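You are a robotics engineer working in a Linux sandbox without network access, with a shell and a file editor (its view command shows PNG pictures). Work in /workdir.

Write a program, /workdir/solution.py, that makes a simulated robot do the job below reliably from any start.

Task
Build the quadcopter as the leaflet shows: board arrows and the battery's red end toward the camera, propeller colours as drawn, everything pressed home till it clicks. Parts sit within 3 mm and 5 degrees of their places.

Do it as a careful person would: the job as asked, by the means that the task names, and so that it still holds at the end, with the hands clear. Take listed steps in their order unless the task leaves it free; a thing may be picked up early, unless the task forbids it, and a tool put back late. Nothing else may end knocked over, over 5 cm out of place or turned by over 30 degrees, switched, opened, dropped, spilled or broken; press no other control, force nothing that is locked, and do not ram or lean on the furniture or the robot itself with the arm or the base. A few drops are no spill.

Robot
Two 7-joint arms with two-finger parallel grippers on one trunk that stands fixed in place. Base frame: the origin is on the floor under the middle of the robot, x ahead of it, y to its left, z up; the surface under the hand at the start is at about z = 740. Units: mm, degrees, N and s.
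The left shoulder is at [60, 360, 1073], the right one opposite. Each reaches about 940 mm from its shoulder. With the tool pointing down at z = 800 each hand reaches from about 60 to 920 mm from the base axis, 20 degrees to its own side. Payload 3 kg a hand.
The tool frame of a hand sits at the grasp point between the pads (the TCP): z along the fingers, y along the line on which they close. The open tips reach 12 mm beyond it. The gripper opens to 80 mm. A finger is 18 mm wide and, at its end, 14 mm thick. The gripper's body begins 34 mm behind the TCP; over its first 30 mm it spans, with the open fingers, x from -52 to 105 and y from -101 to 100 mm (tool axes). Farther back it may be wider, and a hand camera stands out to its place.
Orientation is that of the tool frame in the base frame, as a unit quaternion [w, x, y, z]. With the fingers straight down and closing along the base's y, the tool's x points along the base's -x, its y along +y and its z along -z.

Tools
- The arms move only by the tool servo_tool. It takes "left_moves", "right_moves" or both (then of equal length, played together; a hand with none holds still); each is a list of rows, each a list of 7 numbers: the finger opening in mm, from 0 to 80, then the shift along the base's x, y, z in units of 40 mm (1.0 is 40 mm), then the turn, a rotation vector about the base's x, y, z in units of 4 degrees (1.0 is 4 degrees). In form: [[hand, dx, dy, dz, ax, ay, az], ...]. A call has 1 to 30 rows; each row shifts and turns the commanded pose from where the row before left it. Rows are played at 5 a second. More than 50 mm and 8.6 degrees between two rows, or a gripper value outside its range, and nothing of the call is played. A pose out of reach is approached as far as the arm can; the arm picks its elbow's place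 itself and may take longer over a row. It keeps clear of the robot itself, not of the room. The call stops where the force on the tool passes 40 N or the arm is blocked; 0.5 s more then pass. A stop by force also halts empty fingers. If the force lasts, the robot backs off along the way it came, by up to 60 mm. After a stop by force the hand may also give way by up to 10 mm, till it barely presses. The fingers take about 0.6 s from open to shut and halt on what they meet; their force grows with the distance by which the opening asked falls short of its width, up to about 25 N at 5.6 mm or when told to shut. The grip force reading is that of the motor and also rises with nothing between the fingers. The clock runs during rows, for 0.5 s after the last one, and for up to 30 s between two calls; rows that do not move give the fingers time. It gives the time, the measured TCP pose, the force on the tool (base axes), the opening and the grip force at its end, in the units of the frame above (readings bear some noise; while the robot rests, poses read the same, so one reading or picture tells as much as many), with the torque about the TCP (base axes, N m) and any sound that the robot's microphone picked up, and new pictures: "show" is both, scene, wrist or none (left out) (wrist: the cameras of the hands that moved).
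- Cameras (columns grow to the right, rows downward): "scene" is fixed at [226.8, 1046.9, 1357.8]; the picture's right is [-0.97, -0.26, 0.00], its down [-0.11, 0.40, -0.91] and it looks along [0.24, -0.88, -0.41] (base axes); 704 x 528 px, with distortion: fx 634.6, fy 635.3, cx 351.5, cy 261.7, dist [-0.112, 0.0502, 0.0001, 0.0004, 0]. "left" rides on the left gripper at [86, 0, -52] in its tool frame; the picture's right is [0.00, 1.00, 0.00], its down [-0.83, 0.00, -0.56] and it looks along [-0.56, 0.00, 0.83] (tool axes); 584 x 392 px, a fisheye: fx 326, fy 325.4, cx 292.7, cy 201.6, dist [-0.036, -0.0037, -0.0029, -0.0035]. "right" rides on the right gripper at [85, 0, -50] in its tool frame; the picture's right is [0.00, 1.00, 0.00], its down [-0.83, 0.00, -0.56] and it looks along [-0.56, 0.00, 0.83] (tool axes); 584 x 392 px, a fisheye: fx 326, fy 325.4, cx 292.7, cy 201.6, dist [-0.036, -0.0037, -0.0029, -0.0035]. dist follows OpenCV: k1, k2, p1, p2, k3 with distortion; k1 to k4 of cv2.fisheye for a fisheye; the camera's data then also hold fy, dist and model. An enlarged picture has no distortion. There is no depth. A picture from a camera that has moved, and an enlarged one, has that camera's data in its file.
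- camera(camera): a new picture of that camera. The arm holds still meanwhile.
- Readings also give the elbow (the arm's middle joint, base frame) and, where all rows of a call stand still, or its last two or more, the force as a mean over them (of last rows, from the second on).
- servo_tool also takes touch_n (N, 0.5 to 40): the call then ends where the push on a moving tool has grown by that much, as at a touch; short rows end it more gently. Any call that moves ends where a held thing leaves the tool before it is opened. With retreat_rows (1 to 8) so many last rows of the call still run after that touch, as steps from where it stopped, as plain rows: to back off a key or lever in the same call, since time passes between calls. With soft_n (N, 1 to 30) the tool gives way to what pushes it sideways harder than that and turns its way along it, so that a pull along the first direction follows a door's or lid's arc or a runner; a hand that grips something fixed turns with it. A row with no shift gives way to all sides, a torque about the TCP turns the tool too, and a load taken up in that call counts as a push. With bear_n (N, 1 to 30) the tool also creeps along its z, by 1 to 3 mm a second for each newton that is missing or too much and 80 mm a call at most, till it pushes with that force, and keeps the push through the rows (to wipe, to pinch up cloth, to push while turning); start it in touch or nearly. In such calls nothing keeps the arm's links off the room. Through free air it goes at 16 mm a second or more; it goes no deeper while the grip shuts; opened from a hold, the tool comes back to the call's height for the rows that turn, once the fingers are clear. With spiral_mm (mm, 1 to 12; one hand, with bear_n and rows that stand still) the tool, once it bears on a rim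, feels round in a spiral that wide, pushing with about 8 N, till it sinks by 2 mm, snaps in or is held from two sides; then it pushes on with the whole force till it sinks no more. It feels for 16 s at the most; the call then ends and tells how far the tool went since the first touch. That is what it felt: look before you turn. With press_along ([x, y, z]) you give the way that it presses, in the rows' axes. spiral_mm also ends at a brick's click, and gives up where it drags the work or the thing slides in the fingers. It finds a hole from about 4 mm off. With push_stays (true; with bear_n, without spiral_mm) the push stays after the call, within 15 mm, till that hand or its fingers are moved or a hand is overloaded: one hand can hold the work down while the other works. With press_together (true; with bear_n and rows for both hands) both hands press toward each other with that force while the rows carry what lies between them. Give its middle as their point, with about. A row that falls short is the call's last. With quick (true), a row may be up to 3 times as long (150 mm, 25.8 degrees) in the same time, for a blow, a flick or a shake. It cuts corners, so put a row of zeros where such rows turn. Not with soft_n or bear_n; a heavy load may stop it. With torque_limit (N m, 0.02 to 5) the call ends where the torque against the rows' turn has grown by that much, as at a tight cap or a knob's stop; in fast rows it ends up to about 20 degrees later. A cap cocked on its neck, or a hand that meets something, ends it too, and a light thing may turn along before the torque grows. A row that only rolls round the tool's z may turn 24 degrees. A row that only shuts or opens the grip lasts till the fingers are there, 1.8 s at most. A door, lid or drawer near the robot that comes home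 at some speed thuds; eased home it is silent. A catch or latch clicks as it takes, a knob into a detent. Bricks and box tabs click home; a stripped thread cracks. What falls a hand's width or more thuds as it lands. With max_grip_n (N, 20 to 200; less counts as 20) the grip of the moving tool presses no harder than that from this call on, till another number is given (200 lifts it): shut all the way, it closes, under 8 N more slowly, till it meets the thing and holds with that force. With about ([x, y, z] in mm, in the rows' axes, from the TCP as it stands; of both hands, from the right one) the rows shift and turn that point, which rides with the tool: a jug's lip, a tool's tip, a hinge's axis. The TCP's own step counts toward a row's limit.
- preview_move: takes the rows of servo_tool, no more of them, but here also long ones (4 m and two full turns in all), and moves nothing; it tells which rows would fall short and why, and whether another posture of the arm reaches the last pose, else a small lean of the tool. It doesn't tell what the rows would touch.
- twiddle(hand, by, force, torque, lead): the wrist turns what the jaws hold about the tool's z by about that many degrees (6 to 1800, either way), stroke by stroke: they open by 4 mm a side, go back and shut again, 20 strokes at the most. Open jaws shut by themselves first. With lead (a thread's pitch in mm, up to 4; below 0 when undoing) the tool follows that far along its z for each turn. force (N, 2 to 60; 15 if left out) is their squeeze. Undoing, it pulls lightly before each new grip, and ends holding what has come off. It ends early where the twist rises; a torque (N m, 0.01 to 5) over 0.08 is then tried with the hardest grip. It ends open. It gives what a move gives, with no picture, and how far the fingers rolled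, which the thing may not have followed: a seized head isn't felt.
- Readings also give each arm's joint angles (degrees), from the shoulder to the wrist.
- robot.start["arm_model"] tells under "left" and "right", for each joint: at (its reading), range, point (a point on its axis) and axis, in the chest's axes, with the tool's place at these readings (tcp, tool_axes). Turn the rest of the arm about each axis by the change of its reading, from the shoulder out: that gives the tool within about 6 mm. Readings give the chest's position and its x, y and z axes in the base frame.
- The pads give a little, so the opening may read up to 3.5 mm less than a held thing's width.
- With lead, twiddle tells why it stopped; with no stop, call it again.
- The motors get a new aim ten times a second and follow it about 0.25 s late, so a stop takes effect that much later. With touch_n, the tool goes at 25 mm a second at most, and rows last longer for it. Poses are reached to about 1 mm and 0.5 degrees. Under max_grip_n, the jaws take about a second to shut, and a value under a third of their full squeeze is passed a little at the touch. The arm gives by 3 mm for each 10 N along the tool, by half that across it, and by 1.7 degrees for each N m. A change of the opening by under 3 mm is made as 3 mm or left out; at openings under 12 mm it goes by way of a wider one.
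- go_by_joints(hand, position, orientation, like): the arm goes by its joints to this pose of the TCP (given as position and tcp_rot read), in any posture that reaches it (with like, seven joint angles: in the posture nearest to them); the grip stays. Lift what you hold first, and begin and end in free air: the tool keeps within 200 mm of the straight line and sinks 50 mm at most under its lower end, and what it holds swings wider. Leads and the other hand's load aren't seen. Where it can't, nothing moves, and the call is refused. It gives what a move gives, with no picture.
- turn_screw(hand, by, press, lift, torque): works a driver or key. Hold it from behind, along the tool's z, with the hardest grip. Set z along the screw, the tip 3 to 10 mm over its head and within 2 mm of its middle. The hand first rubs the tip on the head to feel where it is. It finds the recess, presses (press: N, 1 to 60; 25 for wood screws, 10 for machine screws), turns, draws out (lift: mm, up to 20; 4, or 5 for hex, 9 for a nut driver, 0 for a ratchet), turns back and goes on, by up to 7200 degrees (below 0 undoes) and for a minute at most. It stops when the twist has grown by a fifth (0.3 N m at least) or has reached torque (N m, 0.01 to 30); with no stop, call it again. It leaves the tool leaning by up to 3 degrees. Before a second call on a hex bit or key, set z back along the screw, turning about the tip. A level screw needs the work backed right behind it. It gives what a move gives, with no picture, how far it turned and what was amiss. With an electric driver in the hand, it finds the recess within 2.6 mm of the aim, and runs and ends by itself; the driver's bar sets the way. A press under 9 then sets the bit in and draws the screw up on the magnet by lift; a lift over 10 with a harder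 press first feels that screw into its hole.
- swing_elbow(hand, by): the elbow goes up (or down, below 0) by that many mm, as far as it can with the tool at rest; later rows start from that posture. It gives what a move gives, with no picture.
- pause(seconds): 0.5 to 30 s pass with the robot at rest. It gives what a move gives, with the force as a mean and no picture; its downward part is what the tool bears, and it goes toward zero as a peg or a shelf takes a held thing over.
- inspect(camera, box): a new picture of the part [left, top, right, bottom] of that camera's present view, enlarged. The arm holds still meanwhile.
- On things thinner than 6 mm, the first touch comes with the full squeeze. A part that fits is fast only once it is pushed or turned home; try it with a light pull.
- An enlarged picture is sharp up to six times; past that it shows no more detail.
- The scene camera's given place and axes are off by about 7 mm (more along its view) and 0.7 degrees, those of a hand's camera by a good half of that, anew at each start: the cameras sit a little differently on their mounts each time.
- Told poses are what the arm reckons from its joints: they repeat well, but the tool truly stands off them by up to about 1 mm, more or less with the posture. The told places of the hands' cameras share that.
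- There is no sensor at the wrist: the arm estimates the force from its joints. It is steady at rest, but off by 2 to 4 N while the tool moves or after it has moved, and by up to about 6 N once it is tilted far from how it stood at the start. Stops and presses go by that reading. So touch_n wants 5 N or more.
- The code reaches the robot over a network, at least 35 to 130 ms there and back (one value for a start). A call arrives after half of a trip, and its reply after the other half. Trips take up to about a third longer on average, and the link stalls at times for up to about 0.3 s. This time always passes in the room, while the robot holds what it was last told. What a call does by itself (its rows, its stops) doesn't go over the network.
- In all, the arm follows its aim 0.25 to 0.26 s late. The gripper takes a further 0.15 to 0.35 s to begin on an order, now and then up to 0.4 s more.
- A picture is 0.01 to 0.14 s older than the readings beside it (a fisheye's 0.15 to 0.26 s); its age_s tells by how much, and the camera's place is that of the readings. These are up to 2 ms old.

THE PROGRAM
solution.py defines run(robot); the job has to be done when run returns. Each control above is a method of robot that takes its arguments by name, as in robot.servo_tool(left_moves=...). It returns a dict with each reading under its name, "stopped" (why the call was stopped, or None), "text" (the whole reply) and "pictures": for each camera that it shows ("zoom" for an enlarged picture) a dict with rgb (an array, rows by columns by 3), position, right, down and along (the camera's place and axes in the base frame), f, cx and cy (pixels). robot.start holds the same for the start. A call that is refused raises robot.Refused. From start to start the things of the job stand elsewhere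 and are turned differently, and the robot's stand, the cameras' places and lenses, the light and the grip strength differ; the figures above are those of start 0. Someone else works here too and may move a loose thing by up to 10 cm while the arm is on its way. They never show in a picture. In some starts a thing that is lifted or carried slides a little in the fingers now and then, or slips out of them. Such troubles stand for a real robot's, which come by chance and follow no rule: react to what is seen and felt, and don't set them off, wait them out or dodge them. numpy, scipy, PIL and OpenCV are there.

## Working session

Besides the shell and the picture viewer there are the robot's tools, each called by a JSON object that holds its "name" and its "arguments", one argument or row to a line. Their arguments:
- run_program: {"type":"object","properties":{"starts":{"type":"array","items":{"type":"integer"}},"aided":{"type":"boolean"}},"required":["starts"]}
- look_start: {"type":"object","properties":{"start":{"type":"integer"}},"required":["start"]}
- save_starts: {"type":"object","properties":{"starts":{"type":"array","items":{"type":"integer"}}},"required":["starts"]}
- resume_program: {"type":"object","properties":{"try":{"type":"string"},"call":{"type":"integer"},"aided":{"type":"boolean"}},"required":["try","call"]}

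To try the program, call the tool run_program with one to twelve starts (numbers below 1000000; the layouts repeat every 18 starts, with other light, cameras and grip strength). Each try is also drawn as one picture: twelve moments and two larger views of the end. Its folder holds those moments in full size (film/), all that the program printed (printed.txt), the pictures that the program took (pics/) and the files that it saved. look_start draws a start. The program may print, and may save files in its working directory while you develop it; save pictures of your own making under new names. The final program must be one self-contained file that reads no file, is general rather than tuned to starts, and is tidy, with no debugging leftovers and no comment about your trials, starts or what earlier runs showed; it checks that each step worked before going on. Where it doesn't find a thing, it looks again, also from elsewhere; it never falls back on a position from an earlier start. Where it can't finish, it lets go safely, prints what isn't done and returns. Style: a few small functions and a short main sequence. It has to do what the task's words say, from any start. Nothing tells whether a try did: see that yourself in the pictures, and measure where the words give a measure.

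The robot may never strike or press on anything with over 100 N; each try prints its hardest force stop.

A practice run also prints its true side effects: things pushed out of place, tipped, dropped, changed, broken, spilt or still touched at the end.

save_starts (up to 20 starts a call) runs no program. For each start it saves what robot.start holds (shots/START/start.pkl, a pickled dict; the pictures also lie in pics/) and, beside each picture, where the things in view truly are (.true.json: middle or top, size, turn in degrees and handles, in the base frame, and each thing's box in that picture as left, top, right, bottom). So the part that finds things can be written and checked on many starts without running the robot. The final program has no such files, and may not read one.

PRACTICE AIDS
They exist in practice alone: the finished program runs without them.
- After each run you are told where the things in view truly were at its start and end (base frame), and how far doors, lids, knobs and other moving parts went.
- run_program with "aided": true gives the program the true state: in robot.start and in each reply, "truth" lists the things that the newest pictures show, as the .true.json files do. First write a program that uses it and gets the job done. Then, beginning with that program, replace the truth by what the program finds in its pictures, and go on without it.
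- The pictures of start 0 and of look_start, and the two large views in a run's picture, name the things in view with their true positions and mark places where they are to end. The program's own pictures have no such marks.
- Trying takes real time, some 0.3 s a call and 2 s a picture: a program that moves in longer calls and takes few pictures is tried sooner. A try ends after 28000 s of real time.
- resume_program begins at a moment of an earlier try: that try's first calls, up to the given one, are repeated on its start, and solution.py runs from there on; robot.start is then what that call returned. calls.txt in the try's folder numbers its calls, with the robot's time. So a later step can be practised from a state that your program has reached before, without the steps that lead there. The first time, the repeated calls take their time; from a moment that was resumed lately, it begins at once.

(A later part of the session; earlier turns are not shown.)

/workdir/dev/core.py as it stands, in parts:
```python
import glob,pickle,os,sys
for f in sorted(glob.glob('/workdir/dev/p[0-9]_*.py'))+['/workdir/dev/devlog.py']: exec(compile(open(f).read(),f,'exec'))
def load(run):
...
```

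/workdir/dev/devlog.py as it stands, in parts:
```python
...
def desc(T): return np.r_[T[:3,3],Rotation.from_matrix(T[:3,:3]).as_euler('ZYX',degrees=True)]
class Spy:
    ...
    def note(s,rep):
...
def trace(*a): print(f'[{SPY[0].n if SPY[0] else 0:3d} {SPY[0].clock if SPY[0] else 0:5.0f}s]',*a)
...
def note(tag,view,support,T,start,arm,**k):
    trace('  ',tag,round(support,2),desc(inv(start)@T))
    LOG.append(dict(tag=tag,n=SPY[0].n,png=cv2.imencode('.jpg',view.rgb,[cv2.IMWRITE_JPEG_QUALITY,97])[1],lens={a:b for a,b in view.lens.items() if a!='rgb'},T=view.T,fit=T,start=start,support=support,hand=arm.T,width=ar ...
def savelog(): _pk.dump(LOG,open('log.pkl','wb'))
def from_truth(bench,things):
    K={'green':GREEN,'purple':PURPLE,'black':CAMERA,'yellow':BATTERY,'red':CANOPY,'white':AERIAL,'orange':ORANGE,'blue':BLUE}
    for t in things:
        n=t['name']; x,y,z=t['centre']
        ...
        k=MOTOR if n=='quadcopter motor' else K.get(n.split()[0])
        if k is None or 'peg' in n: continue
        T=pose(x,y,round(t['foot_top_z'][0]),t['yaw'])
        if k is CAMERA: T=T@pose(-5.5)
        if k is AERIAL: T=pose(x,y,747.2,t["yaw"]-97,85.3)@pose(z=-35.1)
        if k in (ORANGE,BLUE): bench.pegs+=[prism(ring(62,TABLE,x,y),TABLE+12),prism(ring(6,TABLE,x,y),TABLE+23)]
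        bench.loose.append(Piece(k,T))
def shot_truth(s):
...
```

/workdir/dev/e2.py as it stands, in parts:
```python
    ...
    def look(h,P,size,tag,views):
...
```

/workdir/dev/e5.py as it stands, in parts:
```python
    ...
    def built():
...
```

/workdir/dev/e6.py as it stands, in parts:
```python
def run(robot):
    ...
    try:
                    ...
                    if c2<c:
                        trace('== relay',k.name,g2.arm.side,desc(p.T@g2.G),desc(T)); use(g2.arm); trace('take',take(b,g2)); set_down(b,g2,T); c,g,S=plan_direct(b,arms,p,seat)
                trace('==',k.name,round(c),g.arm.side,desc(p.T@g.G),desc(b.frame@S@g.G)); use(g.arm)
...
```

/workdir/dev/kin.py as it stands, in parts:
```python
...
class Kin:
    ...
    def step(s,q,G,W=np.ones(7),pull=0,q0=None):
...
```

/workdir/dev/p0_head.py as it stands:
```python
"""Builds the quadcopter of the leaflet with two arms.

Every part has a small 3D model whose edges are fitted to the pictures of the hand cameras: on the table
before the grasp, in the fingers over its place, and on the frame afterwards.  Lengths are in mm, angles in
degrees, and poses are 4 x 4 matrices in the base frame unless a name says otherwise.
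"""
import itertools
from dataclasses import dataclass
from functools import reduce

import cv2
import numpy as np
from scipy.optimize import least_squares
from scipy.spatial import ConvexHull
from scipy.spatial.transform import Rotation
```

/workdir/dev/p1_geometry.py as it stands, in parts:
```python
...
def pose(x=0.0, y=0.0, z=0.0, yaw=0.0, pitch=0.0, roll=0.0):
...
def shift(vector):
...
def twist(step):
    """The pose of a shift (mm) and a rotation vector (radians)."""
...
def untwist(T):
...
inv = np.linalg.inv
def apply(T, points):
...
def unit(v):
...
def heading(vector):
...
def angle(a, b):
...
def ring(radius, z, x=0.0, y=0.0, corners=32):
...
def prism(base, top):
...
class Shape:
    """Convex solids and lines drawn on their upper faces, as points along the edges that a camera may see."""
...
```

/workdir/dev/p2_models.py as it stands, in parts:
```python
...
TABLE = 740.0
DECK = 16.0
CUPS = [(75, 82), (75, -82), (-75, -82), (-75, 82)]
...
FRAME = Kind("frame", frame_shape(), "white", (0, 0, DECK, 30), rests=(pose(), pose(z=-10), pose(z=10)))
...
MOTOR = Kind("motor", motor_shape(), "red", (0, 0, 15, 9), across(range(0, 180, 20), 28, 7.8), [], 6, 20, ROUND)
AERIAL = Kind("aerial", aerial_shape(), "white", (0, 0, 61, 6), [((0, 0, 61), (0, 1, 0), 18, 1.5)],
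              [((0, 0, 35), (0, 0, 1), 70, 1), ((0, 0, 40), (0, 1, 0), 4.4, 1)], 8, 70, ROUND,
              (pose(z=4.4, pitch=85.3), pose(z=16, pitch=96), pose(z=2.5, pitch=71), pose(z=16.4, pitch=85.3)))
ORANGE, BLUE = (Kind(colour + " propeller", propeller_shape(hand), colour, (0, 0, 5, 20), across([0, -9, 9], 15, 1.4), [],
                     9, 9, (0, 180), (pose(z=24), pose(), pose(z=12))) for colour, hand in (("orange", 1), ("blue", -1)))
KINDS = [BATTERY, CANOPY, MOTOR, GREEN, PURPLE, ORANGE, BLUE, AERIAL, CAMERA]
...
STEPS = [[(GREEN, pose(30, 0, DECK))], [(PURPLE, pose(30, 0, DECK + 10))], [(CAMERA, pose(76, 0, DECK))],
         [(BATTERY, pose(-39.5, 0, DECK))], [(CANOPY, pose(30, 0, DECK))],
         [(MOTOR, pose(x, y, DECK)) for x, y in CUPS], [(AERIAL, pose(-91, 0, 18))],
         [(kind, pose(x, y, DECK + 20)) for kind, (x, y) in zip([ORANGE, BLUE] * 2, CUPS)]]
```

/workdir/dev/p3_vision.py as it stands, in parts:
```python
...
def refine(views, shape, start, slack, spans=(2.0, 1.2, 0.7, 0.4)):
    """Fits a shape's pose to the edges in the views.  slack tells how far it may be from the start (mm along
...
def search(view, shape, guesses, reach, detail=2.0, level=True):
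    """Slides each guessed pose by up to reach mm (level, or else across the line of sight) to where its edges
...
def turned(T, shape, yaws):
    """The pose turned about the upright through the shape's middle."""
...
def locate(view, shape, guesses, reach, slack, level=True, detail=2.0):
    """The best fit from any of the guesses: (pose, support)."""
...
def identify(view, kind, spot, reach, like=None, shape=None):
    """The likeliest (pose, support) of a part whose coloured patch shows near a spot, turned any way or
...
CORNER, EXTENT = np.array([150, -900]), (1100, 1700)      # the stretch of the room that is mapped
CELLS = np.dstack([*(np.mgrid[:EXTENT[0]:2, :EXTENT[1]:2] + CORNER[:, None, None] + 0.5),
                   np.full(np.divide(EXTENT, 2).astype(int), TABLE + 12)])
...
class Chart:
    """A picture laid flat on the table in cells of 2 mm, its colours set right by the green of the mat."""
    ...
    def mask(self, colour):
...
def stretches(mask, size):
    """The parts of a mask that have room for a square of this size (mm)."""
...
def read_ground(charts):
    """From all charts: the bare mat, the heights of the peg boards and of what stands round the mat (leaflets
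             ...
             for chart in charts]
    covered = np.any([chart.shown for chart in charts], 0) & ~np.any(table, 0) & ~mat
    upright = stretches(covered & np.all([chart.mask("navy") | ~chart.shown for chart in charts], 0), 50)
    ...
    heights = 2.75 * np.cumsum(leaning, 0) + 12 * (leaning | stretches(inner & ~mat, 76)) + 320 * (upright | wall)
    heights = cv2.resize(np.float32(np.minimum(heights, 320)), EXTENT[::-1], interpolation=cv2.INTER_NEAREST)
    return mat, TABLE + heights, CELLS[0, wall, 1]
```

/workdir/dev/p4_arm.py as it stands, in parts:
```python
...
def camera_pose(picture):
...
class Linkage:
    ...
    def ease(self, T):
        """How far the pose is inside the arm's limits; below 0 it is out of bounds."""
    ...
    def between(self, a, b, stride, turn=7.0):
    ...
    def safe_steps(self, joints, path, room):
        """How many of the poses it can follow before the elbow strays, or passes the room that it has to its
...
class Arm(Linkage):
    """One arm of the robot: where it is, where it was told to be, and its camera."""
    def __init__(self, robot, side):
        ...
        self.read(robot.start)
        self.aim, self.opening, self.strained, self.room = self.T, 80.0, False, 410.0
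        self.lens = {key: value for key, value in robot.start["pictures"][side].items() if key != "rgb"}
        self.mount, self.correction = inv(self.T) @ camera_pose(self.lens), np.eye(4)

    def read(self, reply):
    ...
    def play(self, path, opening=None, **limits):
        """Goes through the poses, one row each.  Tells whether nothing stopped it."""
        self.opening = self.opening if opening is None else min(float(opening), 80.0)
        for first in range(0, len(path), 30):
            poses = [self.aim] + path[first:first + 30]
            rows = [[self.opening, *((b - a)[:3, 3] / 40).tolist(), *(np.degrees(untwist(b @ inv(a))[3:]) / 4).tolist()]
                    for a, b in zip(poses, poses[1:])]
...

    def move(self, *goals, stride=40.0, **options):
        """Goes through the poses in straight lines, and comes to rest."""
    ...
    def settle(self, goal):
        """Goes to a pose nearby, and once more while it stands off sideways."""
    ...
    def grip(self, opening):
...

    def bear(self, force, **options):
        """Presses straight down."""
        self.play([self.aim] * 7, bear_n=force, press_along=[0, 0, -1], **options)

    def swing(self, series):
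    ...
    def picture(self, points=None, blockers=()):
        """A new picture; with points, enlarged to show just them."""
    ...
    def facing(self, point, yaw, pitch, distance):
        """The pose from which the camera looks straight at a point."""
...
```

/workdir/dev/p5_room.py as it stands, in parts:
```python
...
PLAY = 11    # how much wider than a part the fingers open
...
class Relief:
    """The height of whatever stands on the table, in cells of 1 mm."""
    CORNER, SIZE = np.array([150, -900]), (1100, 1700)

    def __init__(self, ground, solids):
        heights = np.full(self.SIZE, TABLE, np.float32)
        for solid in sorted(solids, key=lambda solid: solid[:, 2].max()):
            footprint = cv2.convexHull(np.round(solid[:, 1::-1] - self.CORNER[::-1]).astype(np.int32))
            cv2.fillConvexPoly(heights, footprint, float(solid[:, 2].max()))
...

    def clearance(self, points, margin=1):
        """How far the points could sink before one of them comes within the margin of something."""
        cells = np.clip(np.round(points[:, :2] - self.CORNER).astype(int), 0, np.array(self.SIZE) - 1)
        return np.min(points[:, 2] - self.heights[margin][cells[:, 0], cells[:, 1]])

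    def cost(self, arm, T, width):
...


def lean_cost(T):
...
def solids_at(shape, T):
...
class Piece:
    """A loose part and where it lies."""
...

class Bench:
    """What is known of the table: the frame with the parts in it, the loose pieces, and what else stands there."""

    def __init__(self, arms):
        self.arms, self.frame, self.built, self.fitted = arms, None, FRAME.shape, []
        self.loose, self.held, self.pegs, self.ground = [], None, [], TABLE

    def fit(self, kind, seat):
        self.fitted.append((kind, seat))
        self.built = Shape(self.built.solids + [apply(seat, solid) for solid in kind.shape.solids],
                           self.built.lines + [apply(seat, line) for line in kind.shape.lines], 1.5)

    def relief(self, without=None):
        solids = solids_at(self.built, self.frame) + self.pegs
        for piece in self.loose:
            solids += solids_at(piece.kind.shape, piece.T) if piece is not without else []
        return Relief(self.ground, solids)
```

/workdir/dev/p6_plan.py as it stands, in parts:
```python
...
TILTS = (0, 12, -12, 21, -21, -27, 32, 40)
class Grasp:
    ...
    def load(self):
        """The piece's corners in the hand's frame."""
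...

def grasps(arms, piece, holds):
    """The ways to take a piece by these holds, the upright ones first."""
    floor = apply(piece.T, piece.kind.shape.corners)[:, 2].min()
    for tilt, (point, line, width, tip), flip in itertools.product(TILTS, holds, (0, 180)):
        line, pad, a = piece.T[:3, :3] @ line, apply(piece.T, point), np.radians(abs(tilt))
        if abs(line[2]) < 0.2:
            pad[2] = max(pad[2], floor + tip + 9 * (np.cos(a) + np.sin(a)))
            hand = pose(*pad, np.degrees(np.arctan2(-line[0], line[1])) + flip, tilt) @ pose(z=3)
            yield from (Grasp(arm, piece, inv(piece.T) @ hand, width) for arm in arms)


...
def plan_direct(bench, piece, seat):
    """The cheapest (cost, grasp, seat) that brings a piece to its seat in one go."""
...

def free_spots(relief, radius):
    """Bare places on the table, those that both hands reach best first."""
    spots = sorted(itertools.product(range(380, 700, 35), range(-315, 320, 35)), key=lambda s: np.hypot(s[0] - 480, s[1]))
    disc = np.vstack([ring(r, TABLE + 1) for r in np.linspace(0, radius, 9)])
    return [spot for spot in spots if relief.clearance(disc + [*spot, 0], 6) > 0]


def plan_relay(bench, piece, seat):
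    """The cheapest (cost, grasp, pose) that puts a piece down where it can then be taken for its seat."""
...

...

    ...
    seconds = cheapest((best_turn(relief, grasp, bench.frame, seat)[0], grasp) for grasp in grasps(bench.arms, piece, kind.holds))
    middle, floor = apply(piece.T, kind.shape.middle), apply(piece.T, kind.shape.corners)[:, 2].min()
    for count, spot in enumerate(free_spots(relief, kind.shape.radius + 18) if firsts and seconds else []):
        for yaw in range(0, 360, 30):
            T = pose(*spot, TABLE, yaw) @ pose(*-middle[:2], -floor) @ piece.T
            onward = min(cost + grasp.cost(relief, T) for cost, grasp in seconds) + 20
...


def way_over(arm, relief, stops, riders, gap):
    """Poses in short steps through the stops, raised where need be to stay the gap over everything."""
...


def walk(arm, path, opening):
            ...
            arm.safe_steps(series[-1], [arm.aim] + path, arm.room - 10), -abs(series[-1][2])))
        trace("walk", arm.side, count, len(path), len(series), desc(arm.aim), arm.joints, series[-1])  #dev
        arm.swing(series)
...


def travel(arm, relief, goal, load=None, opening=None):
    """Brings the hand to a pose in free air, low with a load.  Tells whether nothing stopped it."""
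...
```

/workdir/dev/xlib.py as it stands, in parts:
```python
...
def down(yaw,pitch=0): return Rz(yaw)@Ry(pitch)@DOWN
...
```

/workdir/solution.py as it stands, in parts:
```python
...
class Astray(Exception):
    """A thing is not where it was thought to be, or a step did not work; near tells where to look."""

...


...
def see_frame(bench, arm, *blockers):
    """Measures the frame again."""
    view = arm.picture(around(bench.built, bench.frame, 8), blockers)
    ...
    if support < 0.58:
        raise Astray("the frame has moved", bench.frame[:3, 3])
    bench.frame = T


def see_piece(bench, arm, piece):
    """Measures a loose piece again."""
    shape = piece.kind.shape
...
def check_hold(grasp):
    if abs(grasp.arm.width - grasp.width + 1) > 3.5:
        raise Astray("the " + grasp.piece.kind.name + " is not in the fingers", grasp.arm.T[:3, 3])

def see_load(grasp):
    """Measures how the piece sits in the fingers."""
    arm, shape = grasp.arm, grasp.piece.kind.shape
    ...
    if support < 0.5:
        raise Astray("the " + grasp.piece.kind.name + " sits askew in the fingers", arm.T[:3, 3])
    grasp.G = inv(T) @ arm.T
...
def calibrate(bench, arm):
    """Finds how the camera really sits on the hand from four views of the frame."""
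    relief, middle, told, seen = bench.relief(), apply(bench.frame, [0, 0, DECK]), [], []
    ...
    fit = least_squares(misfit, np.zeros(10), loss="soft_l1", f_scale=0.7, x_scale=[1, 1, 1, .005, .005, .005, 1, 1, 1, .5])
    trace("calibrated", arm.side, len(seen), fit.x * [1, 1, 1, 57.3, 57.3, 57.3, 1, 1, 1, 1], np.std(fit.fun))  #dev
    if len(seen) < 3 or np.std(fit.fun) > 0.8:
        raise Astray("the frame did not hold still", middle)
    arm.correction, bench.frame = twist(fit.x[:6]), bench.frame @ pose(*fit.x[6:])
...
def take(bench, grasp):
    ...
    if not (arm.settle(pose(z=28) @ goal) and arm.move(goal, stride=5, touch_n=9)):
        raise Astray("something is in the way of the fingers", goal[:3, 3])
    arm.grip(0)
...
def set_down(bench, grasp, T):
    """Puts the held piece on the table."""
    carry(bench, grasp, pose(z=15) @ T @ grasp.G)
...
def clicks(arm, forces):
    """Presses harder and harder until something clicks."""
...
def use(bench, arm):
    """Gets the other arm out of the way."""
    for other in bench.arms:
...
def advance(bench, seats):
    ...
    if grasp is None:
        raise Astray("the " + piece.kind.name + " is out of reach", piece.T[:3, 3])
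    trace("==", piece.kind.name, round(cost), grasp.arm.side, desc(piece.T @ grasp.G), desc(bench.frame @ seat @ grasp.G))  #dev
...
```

View /workdir/pics/v.png

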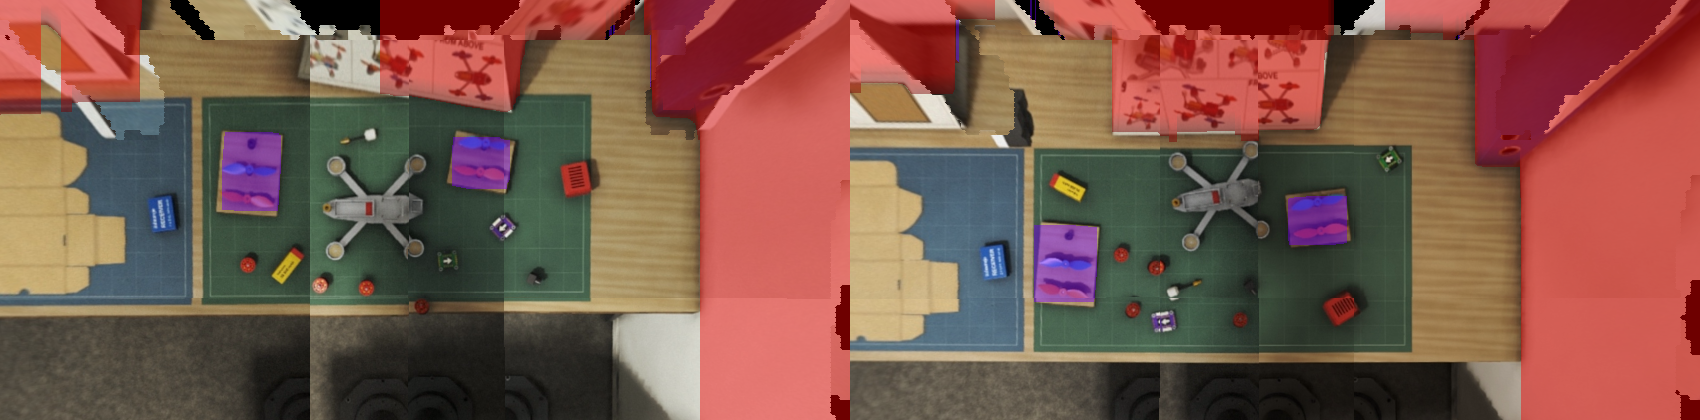

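```bash
cd /workdir/dev && python3 - <<'E'
s=open('p3_vision.py').read()
a=s.index("    covered = np.any("); b=s.index("    heights = cv2.resize(np.float32(np.minimum")
s=s[:a]+'''    covered = ~np.any(table, 0) & ~mat
    shown = np.any([chart.shown for chart in charts], 0)
    boards = inner & ~mat & (cv2.dilate(np.uint8(stretches(inner & ~mat, 76)), np.ones((17, 17))) > 0)
    upright = stretches(shown & np.all([chart.mask("navy") | ~chart.shown for chart in charts], 0), 50)
    leaning = stretches(covered, 110) & (CELLS[..., 0] > 520)
    wall = leaning[190:220].all(0)
    heights = 2.75 * np.cumsum(leaning, 0) + 12 * (leaning | boards) + 320 * (upright | wall)
'''+s[b:]
open('p3_vision.py','w').write(s)

s=open('p4_arm.py').read()
s=s.replace('''        for first in range(0, len(path), 30):
            poses = [self.aim] + path[first:first + 30]
''','''        while path:
            path = self.between(self.aim, path[0], 46, 8.4)[:-1] + path
            poses, path = [self.aim] + path[:30], path[30:]
''')
s=s.replace('''    def bear(self, force, **options):
        """Presses straight down."""
        self.play([self.aim] * 7, bear_n=force, press_along=[0, 0, -1], **options)
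''','''    def press(self, force):
        """Presses down.  The push leans toward the shoulder, because the loaded arm strays outward."""
        way = 0.3 * unit((self.shoulder - self.T[:3, 3]) * [1, 1, 0]) - [0, 0, 1]
        self.play([self.aim] * 7, bear_n=force, press_along=unit(way).tolist())

    def clicked(self):
        """Whether something has snapped in, and not popped out again, since the sounds were last cleared."""
        return self.sounds.rfind("snap") > self.sounds.rfind("pop")
''')
s=s.replace("self.strained, self.room = self.T, 80.0, False, 410.0","self.strained, self.room = self.T, 80.0, False, 420.0")
open('p4_arm.py','w').write(s)

s=open('p5_room.py').read()
s=s.replace('''    CORNER, SIZE = np.array([150, -900]), (1100, 1700)

''','\n').replace("self.SIZE","EXTENT").replace("self.CORNER","CORNER")
s=s.replace('''    def clearance(self, points, margin=1):
        """How far the points could sink before one of them comes within the margin of something."""
        cells = np.clip(np.round(points[:, :2] - CORNER).astype(int), 0, np.array(EXTENT) - 1)
        return np.min(points[:, 2] - self.heights[margin][cells[:, 0], cells[:, 1]])
''','''    def under(self, points, margin=1):
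        cells = np.clip(np.round(points[..., :2] - CORNER).astype(int), 0, np.array(EXTENT) - 1)
        return self.heights[margin][cells[..., 0], cells[..., 1]]

    def clearance(self, points, margin=1):
        """How far the points could sink before one of them comes within the margin of something."""
        return np.min(points[:, 2] - self.under(points, margin))
''')
i=s.index("class Bench")
s=s[:i]+'''class Bench:
    """What is known of the table: the frame with the parts in it, the loose pieces, and what else stands there."""

    def __init__(self, arms):
        self.arms, self.frame, self.built = arms, None, FRAME.shape
        self.steps, self.fitted, self.loose, self.held = [list(step) for step in STEPS], [], [], None
        self.mat, self.ground = None, TABLE

    def seats(self):
        """The (kind, seat) pairs still open in the leaflet's present step."""
        return next((step for step in self.steps if step), [])

    def missing(self, kind):
        wanted = sum(other is kind for step in self.steps for other, _ in step)
        return wanted - sum(piece.kind is kind for piece in self.loose)

    def fit(self, kind, seat):
        self.seats()[:] = [(other, T) for other, T in self.seats() if not np.allclose(T[:3, 3], seat[:3, 3])]
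        self.fitted.append((kind, seat))
        self.built = Shape(self.built.solids + [apply(seat, solid) for solid in kind.shape.solids],
                           self.built.lines + [apply(seat, line) for line in kind.shape.lines], 1.5)

    def relief(self, without=None):
        solids = [] if self.frame is None else solids_at(self.built, self.frame)
        for piece in self.loose:
            solids += solids_at(piece.kind.shape, piece.T) if piece is not without else []
        return Relief(self.ground, solids)

    def claimed(self, point):
        """Whether a known part lies at this point."""
        known = [(piece.kind, piece.T) for piece in self.loose] + [(kind, self.frame @ T) for kind, T in self.fitted]
        return any(np.linalg.norm((apply(T, kind.patch[:3]) - point)[:2]) < kind.patch[3] + 8 for kind, T in known)
'''
open('p5_room.py','w').write(s)

s=open('p6_plan.py').read()
s=s.replace('''def grasps(arms, piece, holds):
    """The ways to take a piece by these holds, the upright ones first."""
    floor = apply(piece.T, piece.kind.shape.corners)[:, 2].min()
    for tilt, (point, line, width, tip), flip in itertools.product(TILTS, holds, (0, 180)):
        line, pad, a = piece.T[:3, :3] @ line, apply(piece.T, point), np.radians(abs(tilt))
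        if abs(line[2]) < 0.2:
            pad[2] = max(pad[2], floor + tip + 9 * (np.cos(a) + np.sin(a)))
''','''def grasps(arms, piece, holds):
    """The ways to take a piece by these holds, the upright ones first."""
    corners = apply(piece.T, piece.kind.shape.corners)
    for tilt, (point, line, width, tip), flip in itertools.product(TILTS, holds, (0, 180)):
        line, pad, a = piece.T[:3, :3] @ line, apply(piece.T, point), np.radians(abs(tilt))
        floor = corners[np.linalg.norm((corners - pad)[:, :2], axis=1) < width / 2 + 20, 2].min()
        if abs(line[2]) < 0.2:
            pad[2] = max(pad[2], floor + tip + 9 * (np.cos(a) + np.sin(a)))
''')
s=s.replace('''def free_spots(relief, radius):
    """Bare places on the table, those that both hands reach best first."""
    spots = sorted(itertools.product(range(380, 700, 35), range(-315, 320, 35)), key=lambda s: np.hypot(s[0] - 480, s[1]))
    disc = np.vstack([ring(r, TABLE + 1) for r in np.linspace(0, radius, 9)])
    return [spot for spot in spots if relief.clearance(disc + [*spot, 0], 6) > 0]
''','''def free_spots(bench, relief, radius):
    """Bare places on the mat, those that both hands reach best first."""
    spots = sorted(itertools.product(range(380, 740, 30), range(-330, 340, 30)), key=lambda s: np.hypot(s[0] - 480, s[1]))
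    disc = np.vstack([ring(r, TABLE + 1) for r in np.linspace(0, radius, 9)])
    return [spot for spot in spots if relief.clearance(disc + [*spot, 0], 6) > 0
            and np.mean(bench.mat[tuple(np.int32((disc[:, :2] + spot - CORNER).T / 2))]) > 0.9]


def laid_at(piece, spot, yaw):
    """The piece's pose when it is moved to a spot on the table and turned."""
    middle, floor = apply(piece.T, piece.kind.shape.middle), apply(piece.T, piece.kind.shape.corners)[:, 2].min()
    return pose(*spot, TABLE, yaw) @ pose(*-middle[:2], -floor) @ piece.T
''')
s=s.replace('''    middle, floor = apply(piece.T, kind.shape.middle), apply(piece.T, kind.shape.corners)[:, 2].min()
    for count, spot in enumerate(free_spots(relief, kind''','''    for count, spot in enumerate(free_spots(bench, relief, kind''').replace("T = pose(*spot, TABLE, yaw) @ pose(*-middle[:2], -floor) @ piece.T","T = laid_at(piece, spot, yaw)")
s=s.replace('''def way_over(''','''def plan_press(bench, kind, seat):
    """The arm and the pose in which the finger tips stand on a fitted part."""
    relief, top, options = bench.relief(), apply(bench.frame @ seat, [0, 0, kind.top]), []
    for arm, tilt, yaw in itertools.product(bench.arms, TILTS[:5], range(0, 360, 15)):
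        T = pose(*top, heading(bench.frame[:3, 0]) + yaw, tilt) @ pose(-5 * np.sign(tilt), 0, 12)
        detour = np.linalg.norm((T - arm.T)[:3, 3]) / 10 + np.linalg.norm(untwist(inv(T) @ arm.T)[3:]) * 15
        options.append((relief.cost(arm, pose(z=2) @ T, 12) + lean_cost(T) + detour, arm, T))
    return min(options, key=lambda option: option[0])


def way_over(''')
s=s.replace('''        trace("walk", arm.side, count''','''        if arm.safe_steps(series[-1], [arm.aim] + path, arm.room) <= arm.safe_steps(arm.joints, path, arm.room) + 1:
            break
        trace("walk", arm.side, count''')
open('p6_plan.py','w').write(s)
E
cat > p7_skills.py <<'E'


# ---------------------------------------------------------------- looking closely

class Astray(Exception):
    """A thing is not where it was thought to be, or a step did not work; near tells where to look."""

    def __init__(self, message, near):
        super().__init__(message)
        self.near = np.array(near[:2])


def around(shape, T, margin):
    return np.vstack([apply(T, shape.corners) + step for step in margin * np.r_[np.eye(3), -np.eye(3)]])


def see_frame(bench, arm, *blockers):
    """Measures the frame again."""
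    view = arm.picture(around(bench.built, bench.frame, 8), blockers)
    slack = [3, 3, 0.7, 0.2, 0.2, 2]
    T, support = refine([view], bench.built, bench.frame, slack, (3, 2, 1.2, 0.7, 0.5))
    if support < 0.68:
        other = locate(view, bench.built, turned(bench.frame, FRAME.shape, range(-9, 10, 3)), 25, slack, detail=1.0)
        T, support = max((T, support), other, key=lambda fit: fit[1])
    note("frame", view, support, T, bench.frame, arm)  #dev
    if support < 0.56:
        raise Astray("the frame has moved", bench.frame[:3, 3])
    bench.frame = T


def see_piece(bench, arm, piece):
    """Measures a loose piece again."""
    view = arm.picture(around(piece.kind.shape, piece.T, 14), [(bench.built, bench.frame)])
    T, support = identify(view, piece.kind, apply(piece.T, piece.kind.patch[:3]), 13, piece.T)
    note("piece " + piece.kind.name, view, support, T, piece.T, arm)  #dev
    if support < 0.6:
        raise Astray("the " + piece.kind.name + " has moved", piece.T[:3, 3])
    piece.T = T @ pose(yaw=heading(T[:3, :2].T @ piece.T[:3, 0])) if piece.kind is MOTOR else T


def check_hold(grasp):
    if abs(grasp.arm.width - grasp.width + 1) > 3.5:
        raise Astray("the " + grasp.piece.kind.name + " is not in the fingers", grasp.arm.T[:3, 3])


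def see_load(grasp):
    """Measures how the piece sits in the fingers."""
    arm, shape = grasp.arm, grasp.piece.kind.shape
    check_hold(grasp)
    view = arm.picture(around(shape, arm.T @ inv(grasp.G), 8))
    start, slack, spans = arm.T @ inv(grasp.G), [2, 2, 2, 2, 2, 2], (2, 1.2, 0.7, 0.4, 0.25)
    T, support = refine([view], shape, start, slack, spans)
    if support < 0.72:
        guesses = [arm.T @ pose(0.56 * depth, 0, -0.83 * depth, pitch=pitch) @ inv(grasp.G)
                   for depth in (-6, -3, 0, 3, 6) for pitch in range(-18, 19, 6)]
        other = refine([view], shape, locate(view, shape, guesses, 8, slack, False, 3.0)[0], slack, spans)
        T, support = max((T, support), other, key=lambda fit: fit[1])
    note("load " + grasp.piece.kind.name, view, support, T, start, arm)  #dev
    if support < 0.5:
        raise Astray("the " + grasp.piece.kind.name + " sits askew in the fingers", arm.T[:3, 3])
    grasp.G = inv(T) @ arm.T


def see_seat(bench, arm, kind, seat):
    """How far a part stands off its seat, in mm and in degrees of lean; infinite if it is not seen there."""
    place = bench.frame @ seat
    view = arm.picture(around(kind.shape, place, 12), [(bench.built, bench.frame)])
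    T, support = refine([view], kind.shape, place, [1, 1, 2, 2, 2, 3], (3, 2, 1.2, 0.7, 0.4))
    note("seat " + kind.name, view, support, T, place, arm)  #dev
    return (np.linalg.norm((T - place)[:3, 3]), angle(T[:3, 2], place[:3, 2])) if support > 0.55 else (np.inf, np.inf)


# ---------------------------------------------------------------- looking round

def park(bench, arm):
    goal = pose(330, 350 * arm.sign, 1130)
    if np.linalg.norm((arm.T - goal)[:3, 3]) > 20:
        travel(arm, bench.relief(), goal)


def use(bench, arm):
    """Gets the other arm out of the way."""
    for other in bench.arms:
        if other is not arm:
            park(bench, other)


def zoom_in(arm, kind, spot, shape):
    reach = 1.3 * kind.patch[3] + 6 + 20 * (kind is FRAME)
    size = np.linalg.norm(shape.corners - kind.patch[:3], axis=1).max() + reach / 2
    view = arm.picture(spot + np.r_[ring(size, -12), ring(size, 25)])
    T, support = identify(view, kind, spot, reach, shape=shape)
    note("spot " + kind.name, view, support, T, T, arm, spot=spot)  #dev
    return T, support


def scan(bench, arm):
    """Looks from where the arm stands for whatever is missing.  Gives the chart of that view."""
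    view = arm.picture()
    note("survey", view, 0, None, None, arm)  #dev
    chart = Chart(view)
    for spot in chart.spots(FRAME)[:3]:
        if bench.frame is None:
            T, support = zoom_in(arm, FRAME, spot, bench.built)
            bench.frame = T if support > 0.58 else None
    for kind in KINDS if bench.frame is not None and arm.calibrated else []:
        spots, misses = (spot for spot in chart.spots(kind) if not bench.claimed(spot)), 0
        while bench.missing(kind) > 0 and misses < 3 and (spot := next(spots, None)) is not None:
            T, support = zoom_in(arm, kind, spot, kind.shape)
            if support > 0.68 and not bench.claimed(apply(T, kind.patch[:3])):
                bench.loose.append(Piece(kind, T))
            else:
                misses += 1
    return chart


def stands(bench, arm, offset=0):
    """Poses high over the arm's own half of the table."""
    x = (600 if bench.frame is None else bench.frame[0, 3]) - offset
    near, far = np.clip([x - 130, x + 40], 380, 680)
    return [pose(a, arm.sign * (b + offset) - 15, 1085, 0, pitch)
            for a, b, pitch in [(far, 40, 12), (near, 40, 25), (near, 290, 25), (far, 290, 12)]]


def survey(bench, arm, offset=0, done=lambda: False):
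    """Scans from one stand after the other.  Gives the charts."""
    charts = []
    for stand in stands(bench, arm, offset):
        if not done():
            use(bench, arm)
            travel(arm, bench.relief(), stand, opening=80)
            charts.append(scan(bench, arm))
    return charts


def seek(bench, done):
    """Surveys with one arm and the other, then from other stands, till done."""
    for offset, arm in itertools.product((0, 70), bench.arms):
        survey(bench, arm, offset, done)
    return done()


def calibrate(bench, arm):
    """Finds how the camera really sits on the hand from four views of the frame."""
    relief, middle, told, seen = bench.relief(), apply(bench.frame, [0, 0, DECK]), [], []
    use(bench, arm)
    for yaw, pitch in [(0, 15), (70, 0), (-10, -15), (-85, 0)]:
        poses = [arm.facing(middle, heading(middle - arm.shoulder) + arm.sign * yaw * share, pitch + lean, 250)
                 for share in (1, 0.7, 0.4) for lean in (0, 10, -10, -20)]
        stand = next((T for T in poses if arm.ease(T) > 12), None)
        if stand is not None and travel(arm, relief, stand):
            view = arm.picture(around(FRAME.shape, bench.frame, 22))
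            guesses = [shift(depth * unit(middle - view.eye)) @ T for depth in (0, -8, 8, -16, 16)
                       for T in turned(bench.frame, FRAME.shape, (0, -3, 3))]
            start = search(view, FRAME.shape, guesses, 28, 1.0)[0][1]
            T, support = refine([view], FRAME.shape, start, [15, 15, 15, 3, 3, 3], (4, 3, 2, 1.2, 0.7, 0.4))
            note("calib", view, support, T, bench.frame, arm)  #dev
            if support > 0.6:
                told.append(view.T @ inv(arm.correction))
                seen.append(inv(view.T) @ T)
    marks = np.array([(x, y, 22) for x, y in CUPS] + [(0, 0, 120)])
    level = pose(*bench.frame[:2, 3], TABLE, heading(bench.frame[:3, 0]))

    def misfit(v):
        frame = level @ pose(*v[6:])
        return np.r_[np.ravel([apply(a @ twist(v[:6]) @ b, marks) - apply(frame, marks) for a, b in zip(told, seen)]),
                     2 * v[8], 0.05 * v[:3]]

    fit = least_squares(misfit, np.zeros(10), loss="soft_l1", f_scale=0.7, x_scale=[1, 1, 1, .005, .005, .005, 1, 1, 1, .5])
    trace("calibrated", arm.side, len(seen), fit.x * [1, 1, 1, 57.3, 57.3, 57.3, 1, 1, 1, 1], np.std(fit.fun))  #dev
    if len(seen) < 3 or np.std(fit.fun) > 0.8:
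        raise Astray("the frame did not hold still", middle)
    arm.correction, arm.calibrated, bench.frame = twist(fit.x[:6]), True, level @ pose(*fit.x[6:])


def look_round(bench):
    """Finds the frame, sets the cameras right by it, and maps the pieces and their surroundings."""
    charts = []
    if not seek(bench, lambda: bench.frame is not None):
        raise Astray("the frame is nowhere to be seen", [550, 0])
    for arm in bench.arms:
        if not arm.calibrated:
            calibrate(bench, arm)
        charts += survey(bench, arm)
    bench.mat, bench.ground, wall = read_ground(charts)
    for arm in bench.arms:
        arm.room = np.clip(min([y for y in arm.sign * wall if y > 0], default=700) - 130, 400, 560)
    seek(bench, lambda: not any(map(bench.missing, KINDS)))


# ---------------------------------------------------------------- handling

def take(bench, grasp):
    """Picks a piece up.  Tells False, and leaves it, if a close look shows that this grasp won't do."""
    arm, piece = grasp.arm, grasp.piece
    use(bench, arm)
    travel(arm, bench.relief(), pose(z=45) @ piece.T @ grasp.G, opening=grasp.width + PLAY)
    expected = piece.T @ grasp.G
    see_piece(bench, arm, piece)
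    goal = piece.T @ grasp.G
    if np.linalg.norm(untwist(inv(goal) @ expected) * [1, 1, 2, 30, 30, 30]) > 6:
        return False
    if not (arm.settle(pose(z=28) @ goal) and arm.move(goal, stride=5, touch_n=9)):
        raise Astray("something is in the way of the fingers", goal[:3, 3])
    arm.grip(0)
    grasp.G = inv(piece.T) @ arm.T
    bench.held = grasp
    arm.move(pose(z=18) @ arm.aim, stride=6)
    check_hold(grasp)
    return True


def carry(bench, grasp, goal):
    travel(grasp.arm, bench.relief(grasp.piece), goal, grasp.load())
    check_hold(grasp)


def release(bench, grasp):
    grasp.arm.grip(grasp.width + 8)
    bench.held = None
    grasp.arm.move(pose(z=45) @ grasp.arm.aim, stride=12)


def set_down(bench, grasp, T):
    """Puts the held piece on the table."""
    carry(bench, grasp, pose(z=15) @ T @ grasp.G)
    with suppress(Astray):
        see_load(grasp)
    grasp.arm.move(pose(z=-2) @ T @ grasp.G, stride=2, touch_n=6)
    grasp.piece.T = T
    release(bench, grasp)


def line_up(bench, grasp, seat):
    """Brings the held piece to just over its seat.  Gives the hand's pose for the piece being home."""
    arm, kind = grasp.arm, grasp.piece.kind
    for height in (kind.entry + 6, kind.entry + 2):
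        see_load(grasp)
        see_frame(bench, arm, (kind.shape, arm.T @ inv(grasp.G)))
        goal = bench.frame @ seat @ grasp.G
        arm.settle(pose(z=height) @ goal)
    return goal


def lower(grasp, goal):
    """Lowers the held piece gently, and a little aside where it catches.  Tells whether it went in."""
    arm, entry = grasp.arm, grasp.piece.kind.entry
    ahead = unit(goal[:3, 0] * [1, 1, 0])
    arm.ref = goal  #dev
    for aside in (0, 1, -1, 2, -2):
        if aside:
            arm.move(pose(z=4) @ arm.aim, stride=4)
            arm.settle(shift(aside * ahead + [0, 0, min((arm.aim - goal)[2, 3], entry + 2)]) @ goal)
        arm.move(shift(aside * ahead - [0, 0, 1]) @ goal, stride=1.6, touch_n=6)
        check_hold(grasp)
        if (arm.T - goal)[2, 3] < 2.7:
            return True
        arm.picture(around(grasp.piece.kind.shape, arm.T @ inv(grasp.G), 12))  #dev
    arm.move(pose(z=entry + 10) @ goal, stride=4)
    return False


def put_in(bench, grasp, seat):
    """Brings the held piece into its seat and lets it go."""
    arm, kind = grasp.arm, grasp.piece.kind
    carry(bench, grasp, pose(z=kind.entry + 20) @ bench.frame @ seat @ grasp.G)
    arm.sounds = ""
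    if not any(lower(grasp, line_up(bench, grasp, seat)) for _ in range(2)):
        raise Astray("the " + kind.name + " does not go in", arm.T[:3, 3])
    release(bench, grasp)
    arm.ref = None  #dev
    bench.loose.remove(grasp.piece)
    see_frame(bench, arm, (kind.shape, bench.frame @ seat))
    offset, lean = see_seat(bench, arm, kind, seat)
    if offset > 4 or lean > 10:
        raise Astray("the " + kind.name + " is not in its seat", arm.T[:3, 3])
    bench.fit(kind, seat)


def press_home(bench, kind, seat):
    """Presses a seated part with the finger tips, harder and harder till it clicks."""
    cost, arm, goal = plan_press(bench, kind, seat)
    trace("press", arm.side, round(cost), desc(goal))  #dev
    use(bench, arm)
    travel(arm, bench.relief(), pose(z=16) @ goal, opening=9)
    arm.settle(pose(z=10) @ goal)
    arm.ref = goal  #dev
    arm.move(goal, stride=2, touch_n=6)
    for force in (15, 23, 30):
        if not arm.clicked():
            arm.press(force)
    arm.move(pose(z=45) @ arm.aim, stride=12, opening=9)
    arm.ref = None  #dev
    arm.grip(50)  #dev
    see_frame(bench, arm)
    trace("result", kind.name, "clicked", arm.clicked(), see_seat(bench, arm, kind, seat))  #dev
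    arm.sounds = ""


def advance(bench):
    """Puts the easiest piece of the present step in, or where it can be taken for that."""
    plans = [(*plan_direct(bench, piece, seat), piece, seat) for kind, seat in bench.seats()
             for piece in bench.loose if piece.kind is kind]
    if not plans:
        raise Astray("the " + bench.seats()[0][0].name + " is nowhere to be seen", bench.frame[:3, 3])
    cost, grasp, turned_seat, piece, seat = min(plans, key=lambda plan: plan[0])
    relay = plan_relay(bench, piece, seat) if cost > (150 if piece.kind is AERIAL else 60) else [np.inf]
    if relay[0] < cost:
        trace("== relay", piece.kind.name, round(relay[0]), relay[1].arm.side, desc(piece.T @ relay[1].G), desc(relay[2]))  #dev
        if take(bench, relay[1]):
            set_down(bench, *relay[1:])
    elif grasp is None:
        raise Astray("the " + piece.kind.name + " is out of reach", piece.T[:3, 3])
    else:
        trace("==", piece.kind.name, round(cost), grasp.arm.side, desc(piece.T @ grasp.G), desc(bench.frame @ turned_seat @ grasp.G))  #dev
        if take(bench, grasp):
            put_in(bench, grasp, turned_seat)
            press_home(bench, piece.kind, turned_seat)


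# ---------------------------------------------------------------- when something goes wrong

def free_hands(bench):
    """Lifts the hands clear, and lays a piece that is still held on a bare part of the mat."""
    grasp = bench.held
    for arm in bench.arms:
        if arm.T[2, 3] < TABLE + 120:
            arm.move(pose(z=35) @ arm.aim, stride=8)
    if grasp is not None and grasp.arm.width > 2.5:
        relief = bench.relief(grasp.piece)
        grasp.width = grasp.arm.width + 1
        places = [laid_at(grasp.piece, spot, yaw) for spot in free_spots(bench, relief, grasp.piece.kind.shape.radius + 18)[:25]
                  for yaw in range(0, 360, 45)]
        set_down(bench, grasp, min(places, key=lambda T: grasp.cost(relief, T) + np.linalg.norm((T - grasp.arm.T)[:2, 3]) / 10))
    if grasp is not None:
        bench.loose.remove(grasp.piece)
        bench.held = None
    return grasp.arm.T[:2, 3] if grasp else None


def look_again(bench, near):
    """Forgets what lay near a place and finds it anew, from close by first."""
    relief, spot = bench.relief(), np.r_[near, TABLE]
    options = [(arm, arm.facing(spot, heading(spot - arm.shoulder) + turn, pitch, 300))
               for arm in bench.arms for turn in (0, -40, 40) for pitch in (20, 8, -5)]
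    arm, stand = min(options, key=lambda option: relief.cost(*option, 69) - option[1][0, 2] * 30
                     + np.linalg.norm((option[1] - option[0].T)[:3, 3]) / 10)
    use(bench, arm)
    travel(arm, relief, stand, opening=80)
    bench.loose = [piece for piece in bench.loose if np.linalg.norm(piece.T[:2, 3] - near) > 110]
    try:
        if np.linalg.norm(bench.frame[:2, 3] - near) < 200:
            see_frame(bench, arm)
    except Astray:
        bench.frame = None
    scan(bench, arm)
    if not seek(bench, lambda: bench.frame is not None and not any(map(bench.missing, KINDS))) and bench.frame is None:
        raise Astray("the frame is nowhere to be seen", near)


def recover(bench, near):
    if bench.mat is None or bench.frame is None:
        bench.frame = None
        return look_round(bench)
    laid = free_hands(bench)
    look_again(bench, near if laid is None else laid)


def build(bench):
    """Works through the leaflet, and looks again whenever something goes wrong."""
    trouble, troubles = Astray("nothing has been seen yet", [550, 0]), 0
    for _ in range(70):
        try:
            if trouble:
                recover(bench, trouble.near)
            elif bench.seats():
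                save_state(bench)  #dev
                advance(bench)
            trouble = None
        except Astray as error:
            print("Trouble:", error)
            trouble, troubles = error, troubles + 1
            if troubles > MOST:
                return
E
python3 - <<'E'
import re
s=open('/workdir/dev/p0_head.py').read().replace("from dataclasses","from contextlib import suppress\nfrom dataclasses"); open('/workdir/dev/p0_head.py','w').write(s)
s=open('/workdir/dev/p4_arm.py').read().replace("self.mount, self.correction = inv(self.T) @ camera_pose(self.lens), np.eye(4)","self.mount, self.correction, self.calibrated = inv(self.T) @ camera_pose(self.lens), np.eye(4), False"); open('/workdir/dev/p4_arm.py','w').write(s)
s=open('/workdir/dev/devlog.py').read()
s=s.replace("    trace('  ',tag,round(support,2),desc(inv(start)@T))","    if tag!='survey': trace('  ',tag,round(support,2),'' if T is None else desc(T) if start is T else desc(inv(start)@T))")
s=s.replace("        if k in (ORANGE,BLUE): bench.pegs+=[prism(ring(62,TABLE,x,y),TABLE+12),prism(ring(6,TABLE,x,y),TABLE+23)]\n","")
s=s.replace("k is None or 'peg' in n","k is None or 'peg' in n or 'leaflet' in n")
s+='''MOST=4
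def save_state(b):
    A=[{k:v for k,v in a.__dict__.items() if k!='robot'} for a in b.arms]
    _pk.dump(dict(arms=A,frame=b.frame,fitted=[(k.name,S) for k,S in b.fitted],loose=[(p.kind.name,p.T) for p in b.loose],mat=np.packbits(b.mat),ground=cv2.imencode('.png',np.uint16(b.ground))[1]),open(f'state_{SPY[0].n}.pkl','wb'))
def load_state(robot,path):
    d=_pk.load(open(path,'rb')); K={k.name:k for k in KINDS}; arms=[]
    for a in d['arms']: arm=Arm.__new__(Arm); arm.__dict__.update(a); arm.robot=robot; arms.append(arm)
    b=Bench(arms); b.frame=d['frame']; b.loose=[Piece(K[n],T) for n,T in d['loose']]; b.mat=np.unpackbits(d['mat'])[:550*850].reshape(550,850)>0; b.ground=np.float32(cv2.imdecode(d['ground'],-1))
    for n,S in d['fitted']:
        b.steps.sort(key=lambda st:not any(k.name==n for k,_ in st)); b.fit(K[n],S)
    b.steps.sort(key=lambda st:[i for i,s in enumerate(STEPS) if not st or any(k is st[0][0] for k,_ in s)][0])
    return b
'''
open('/workdir/dev/devlog.py','w').write(s)
E
cat > e9.py <<'E'


def run(robot):
    robot=Spy(robot); b=Bench([Arm(robot,'left'),Arm(robot,'right')])
    try:
        for a in b.arms: a.move(pose(*a.T[:2,3],1120),pose(330,a.sign*350,1130))
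        look_round(b); save_state(b)
        trace('found',len(b.loose),[a.room for a in b.arms],'cpu',_time.process_time())
    finally: savelog()
E
./mk.sh e9.py; python3 gmap.py 011_start2 011_start16
```

```text
-899.5 -601.5
-899.5 -543.5
```

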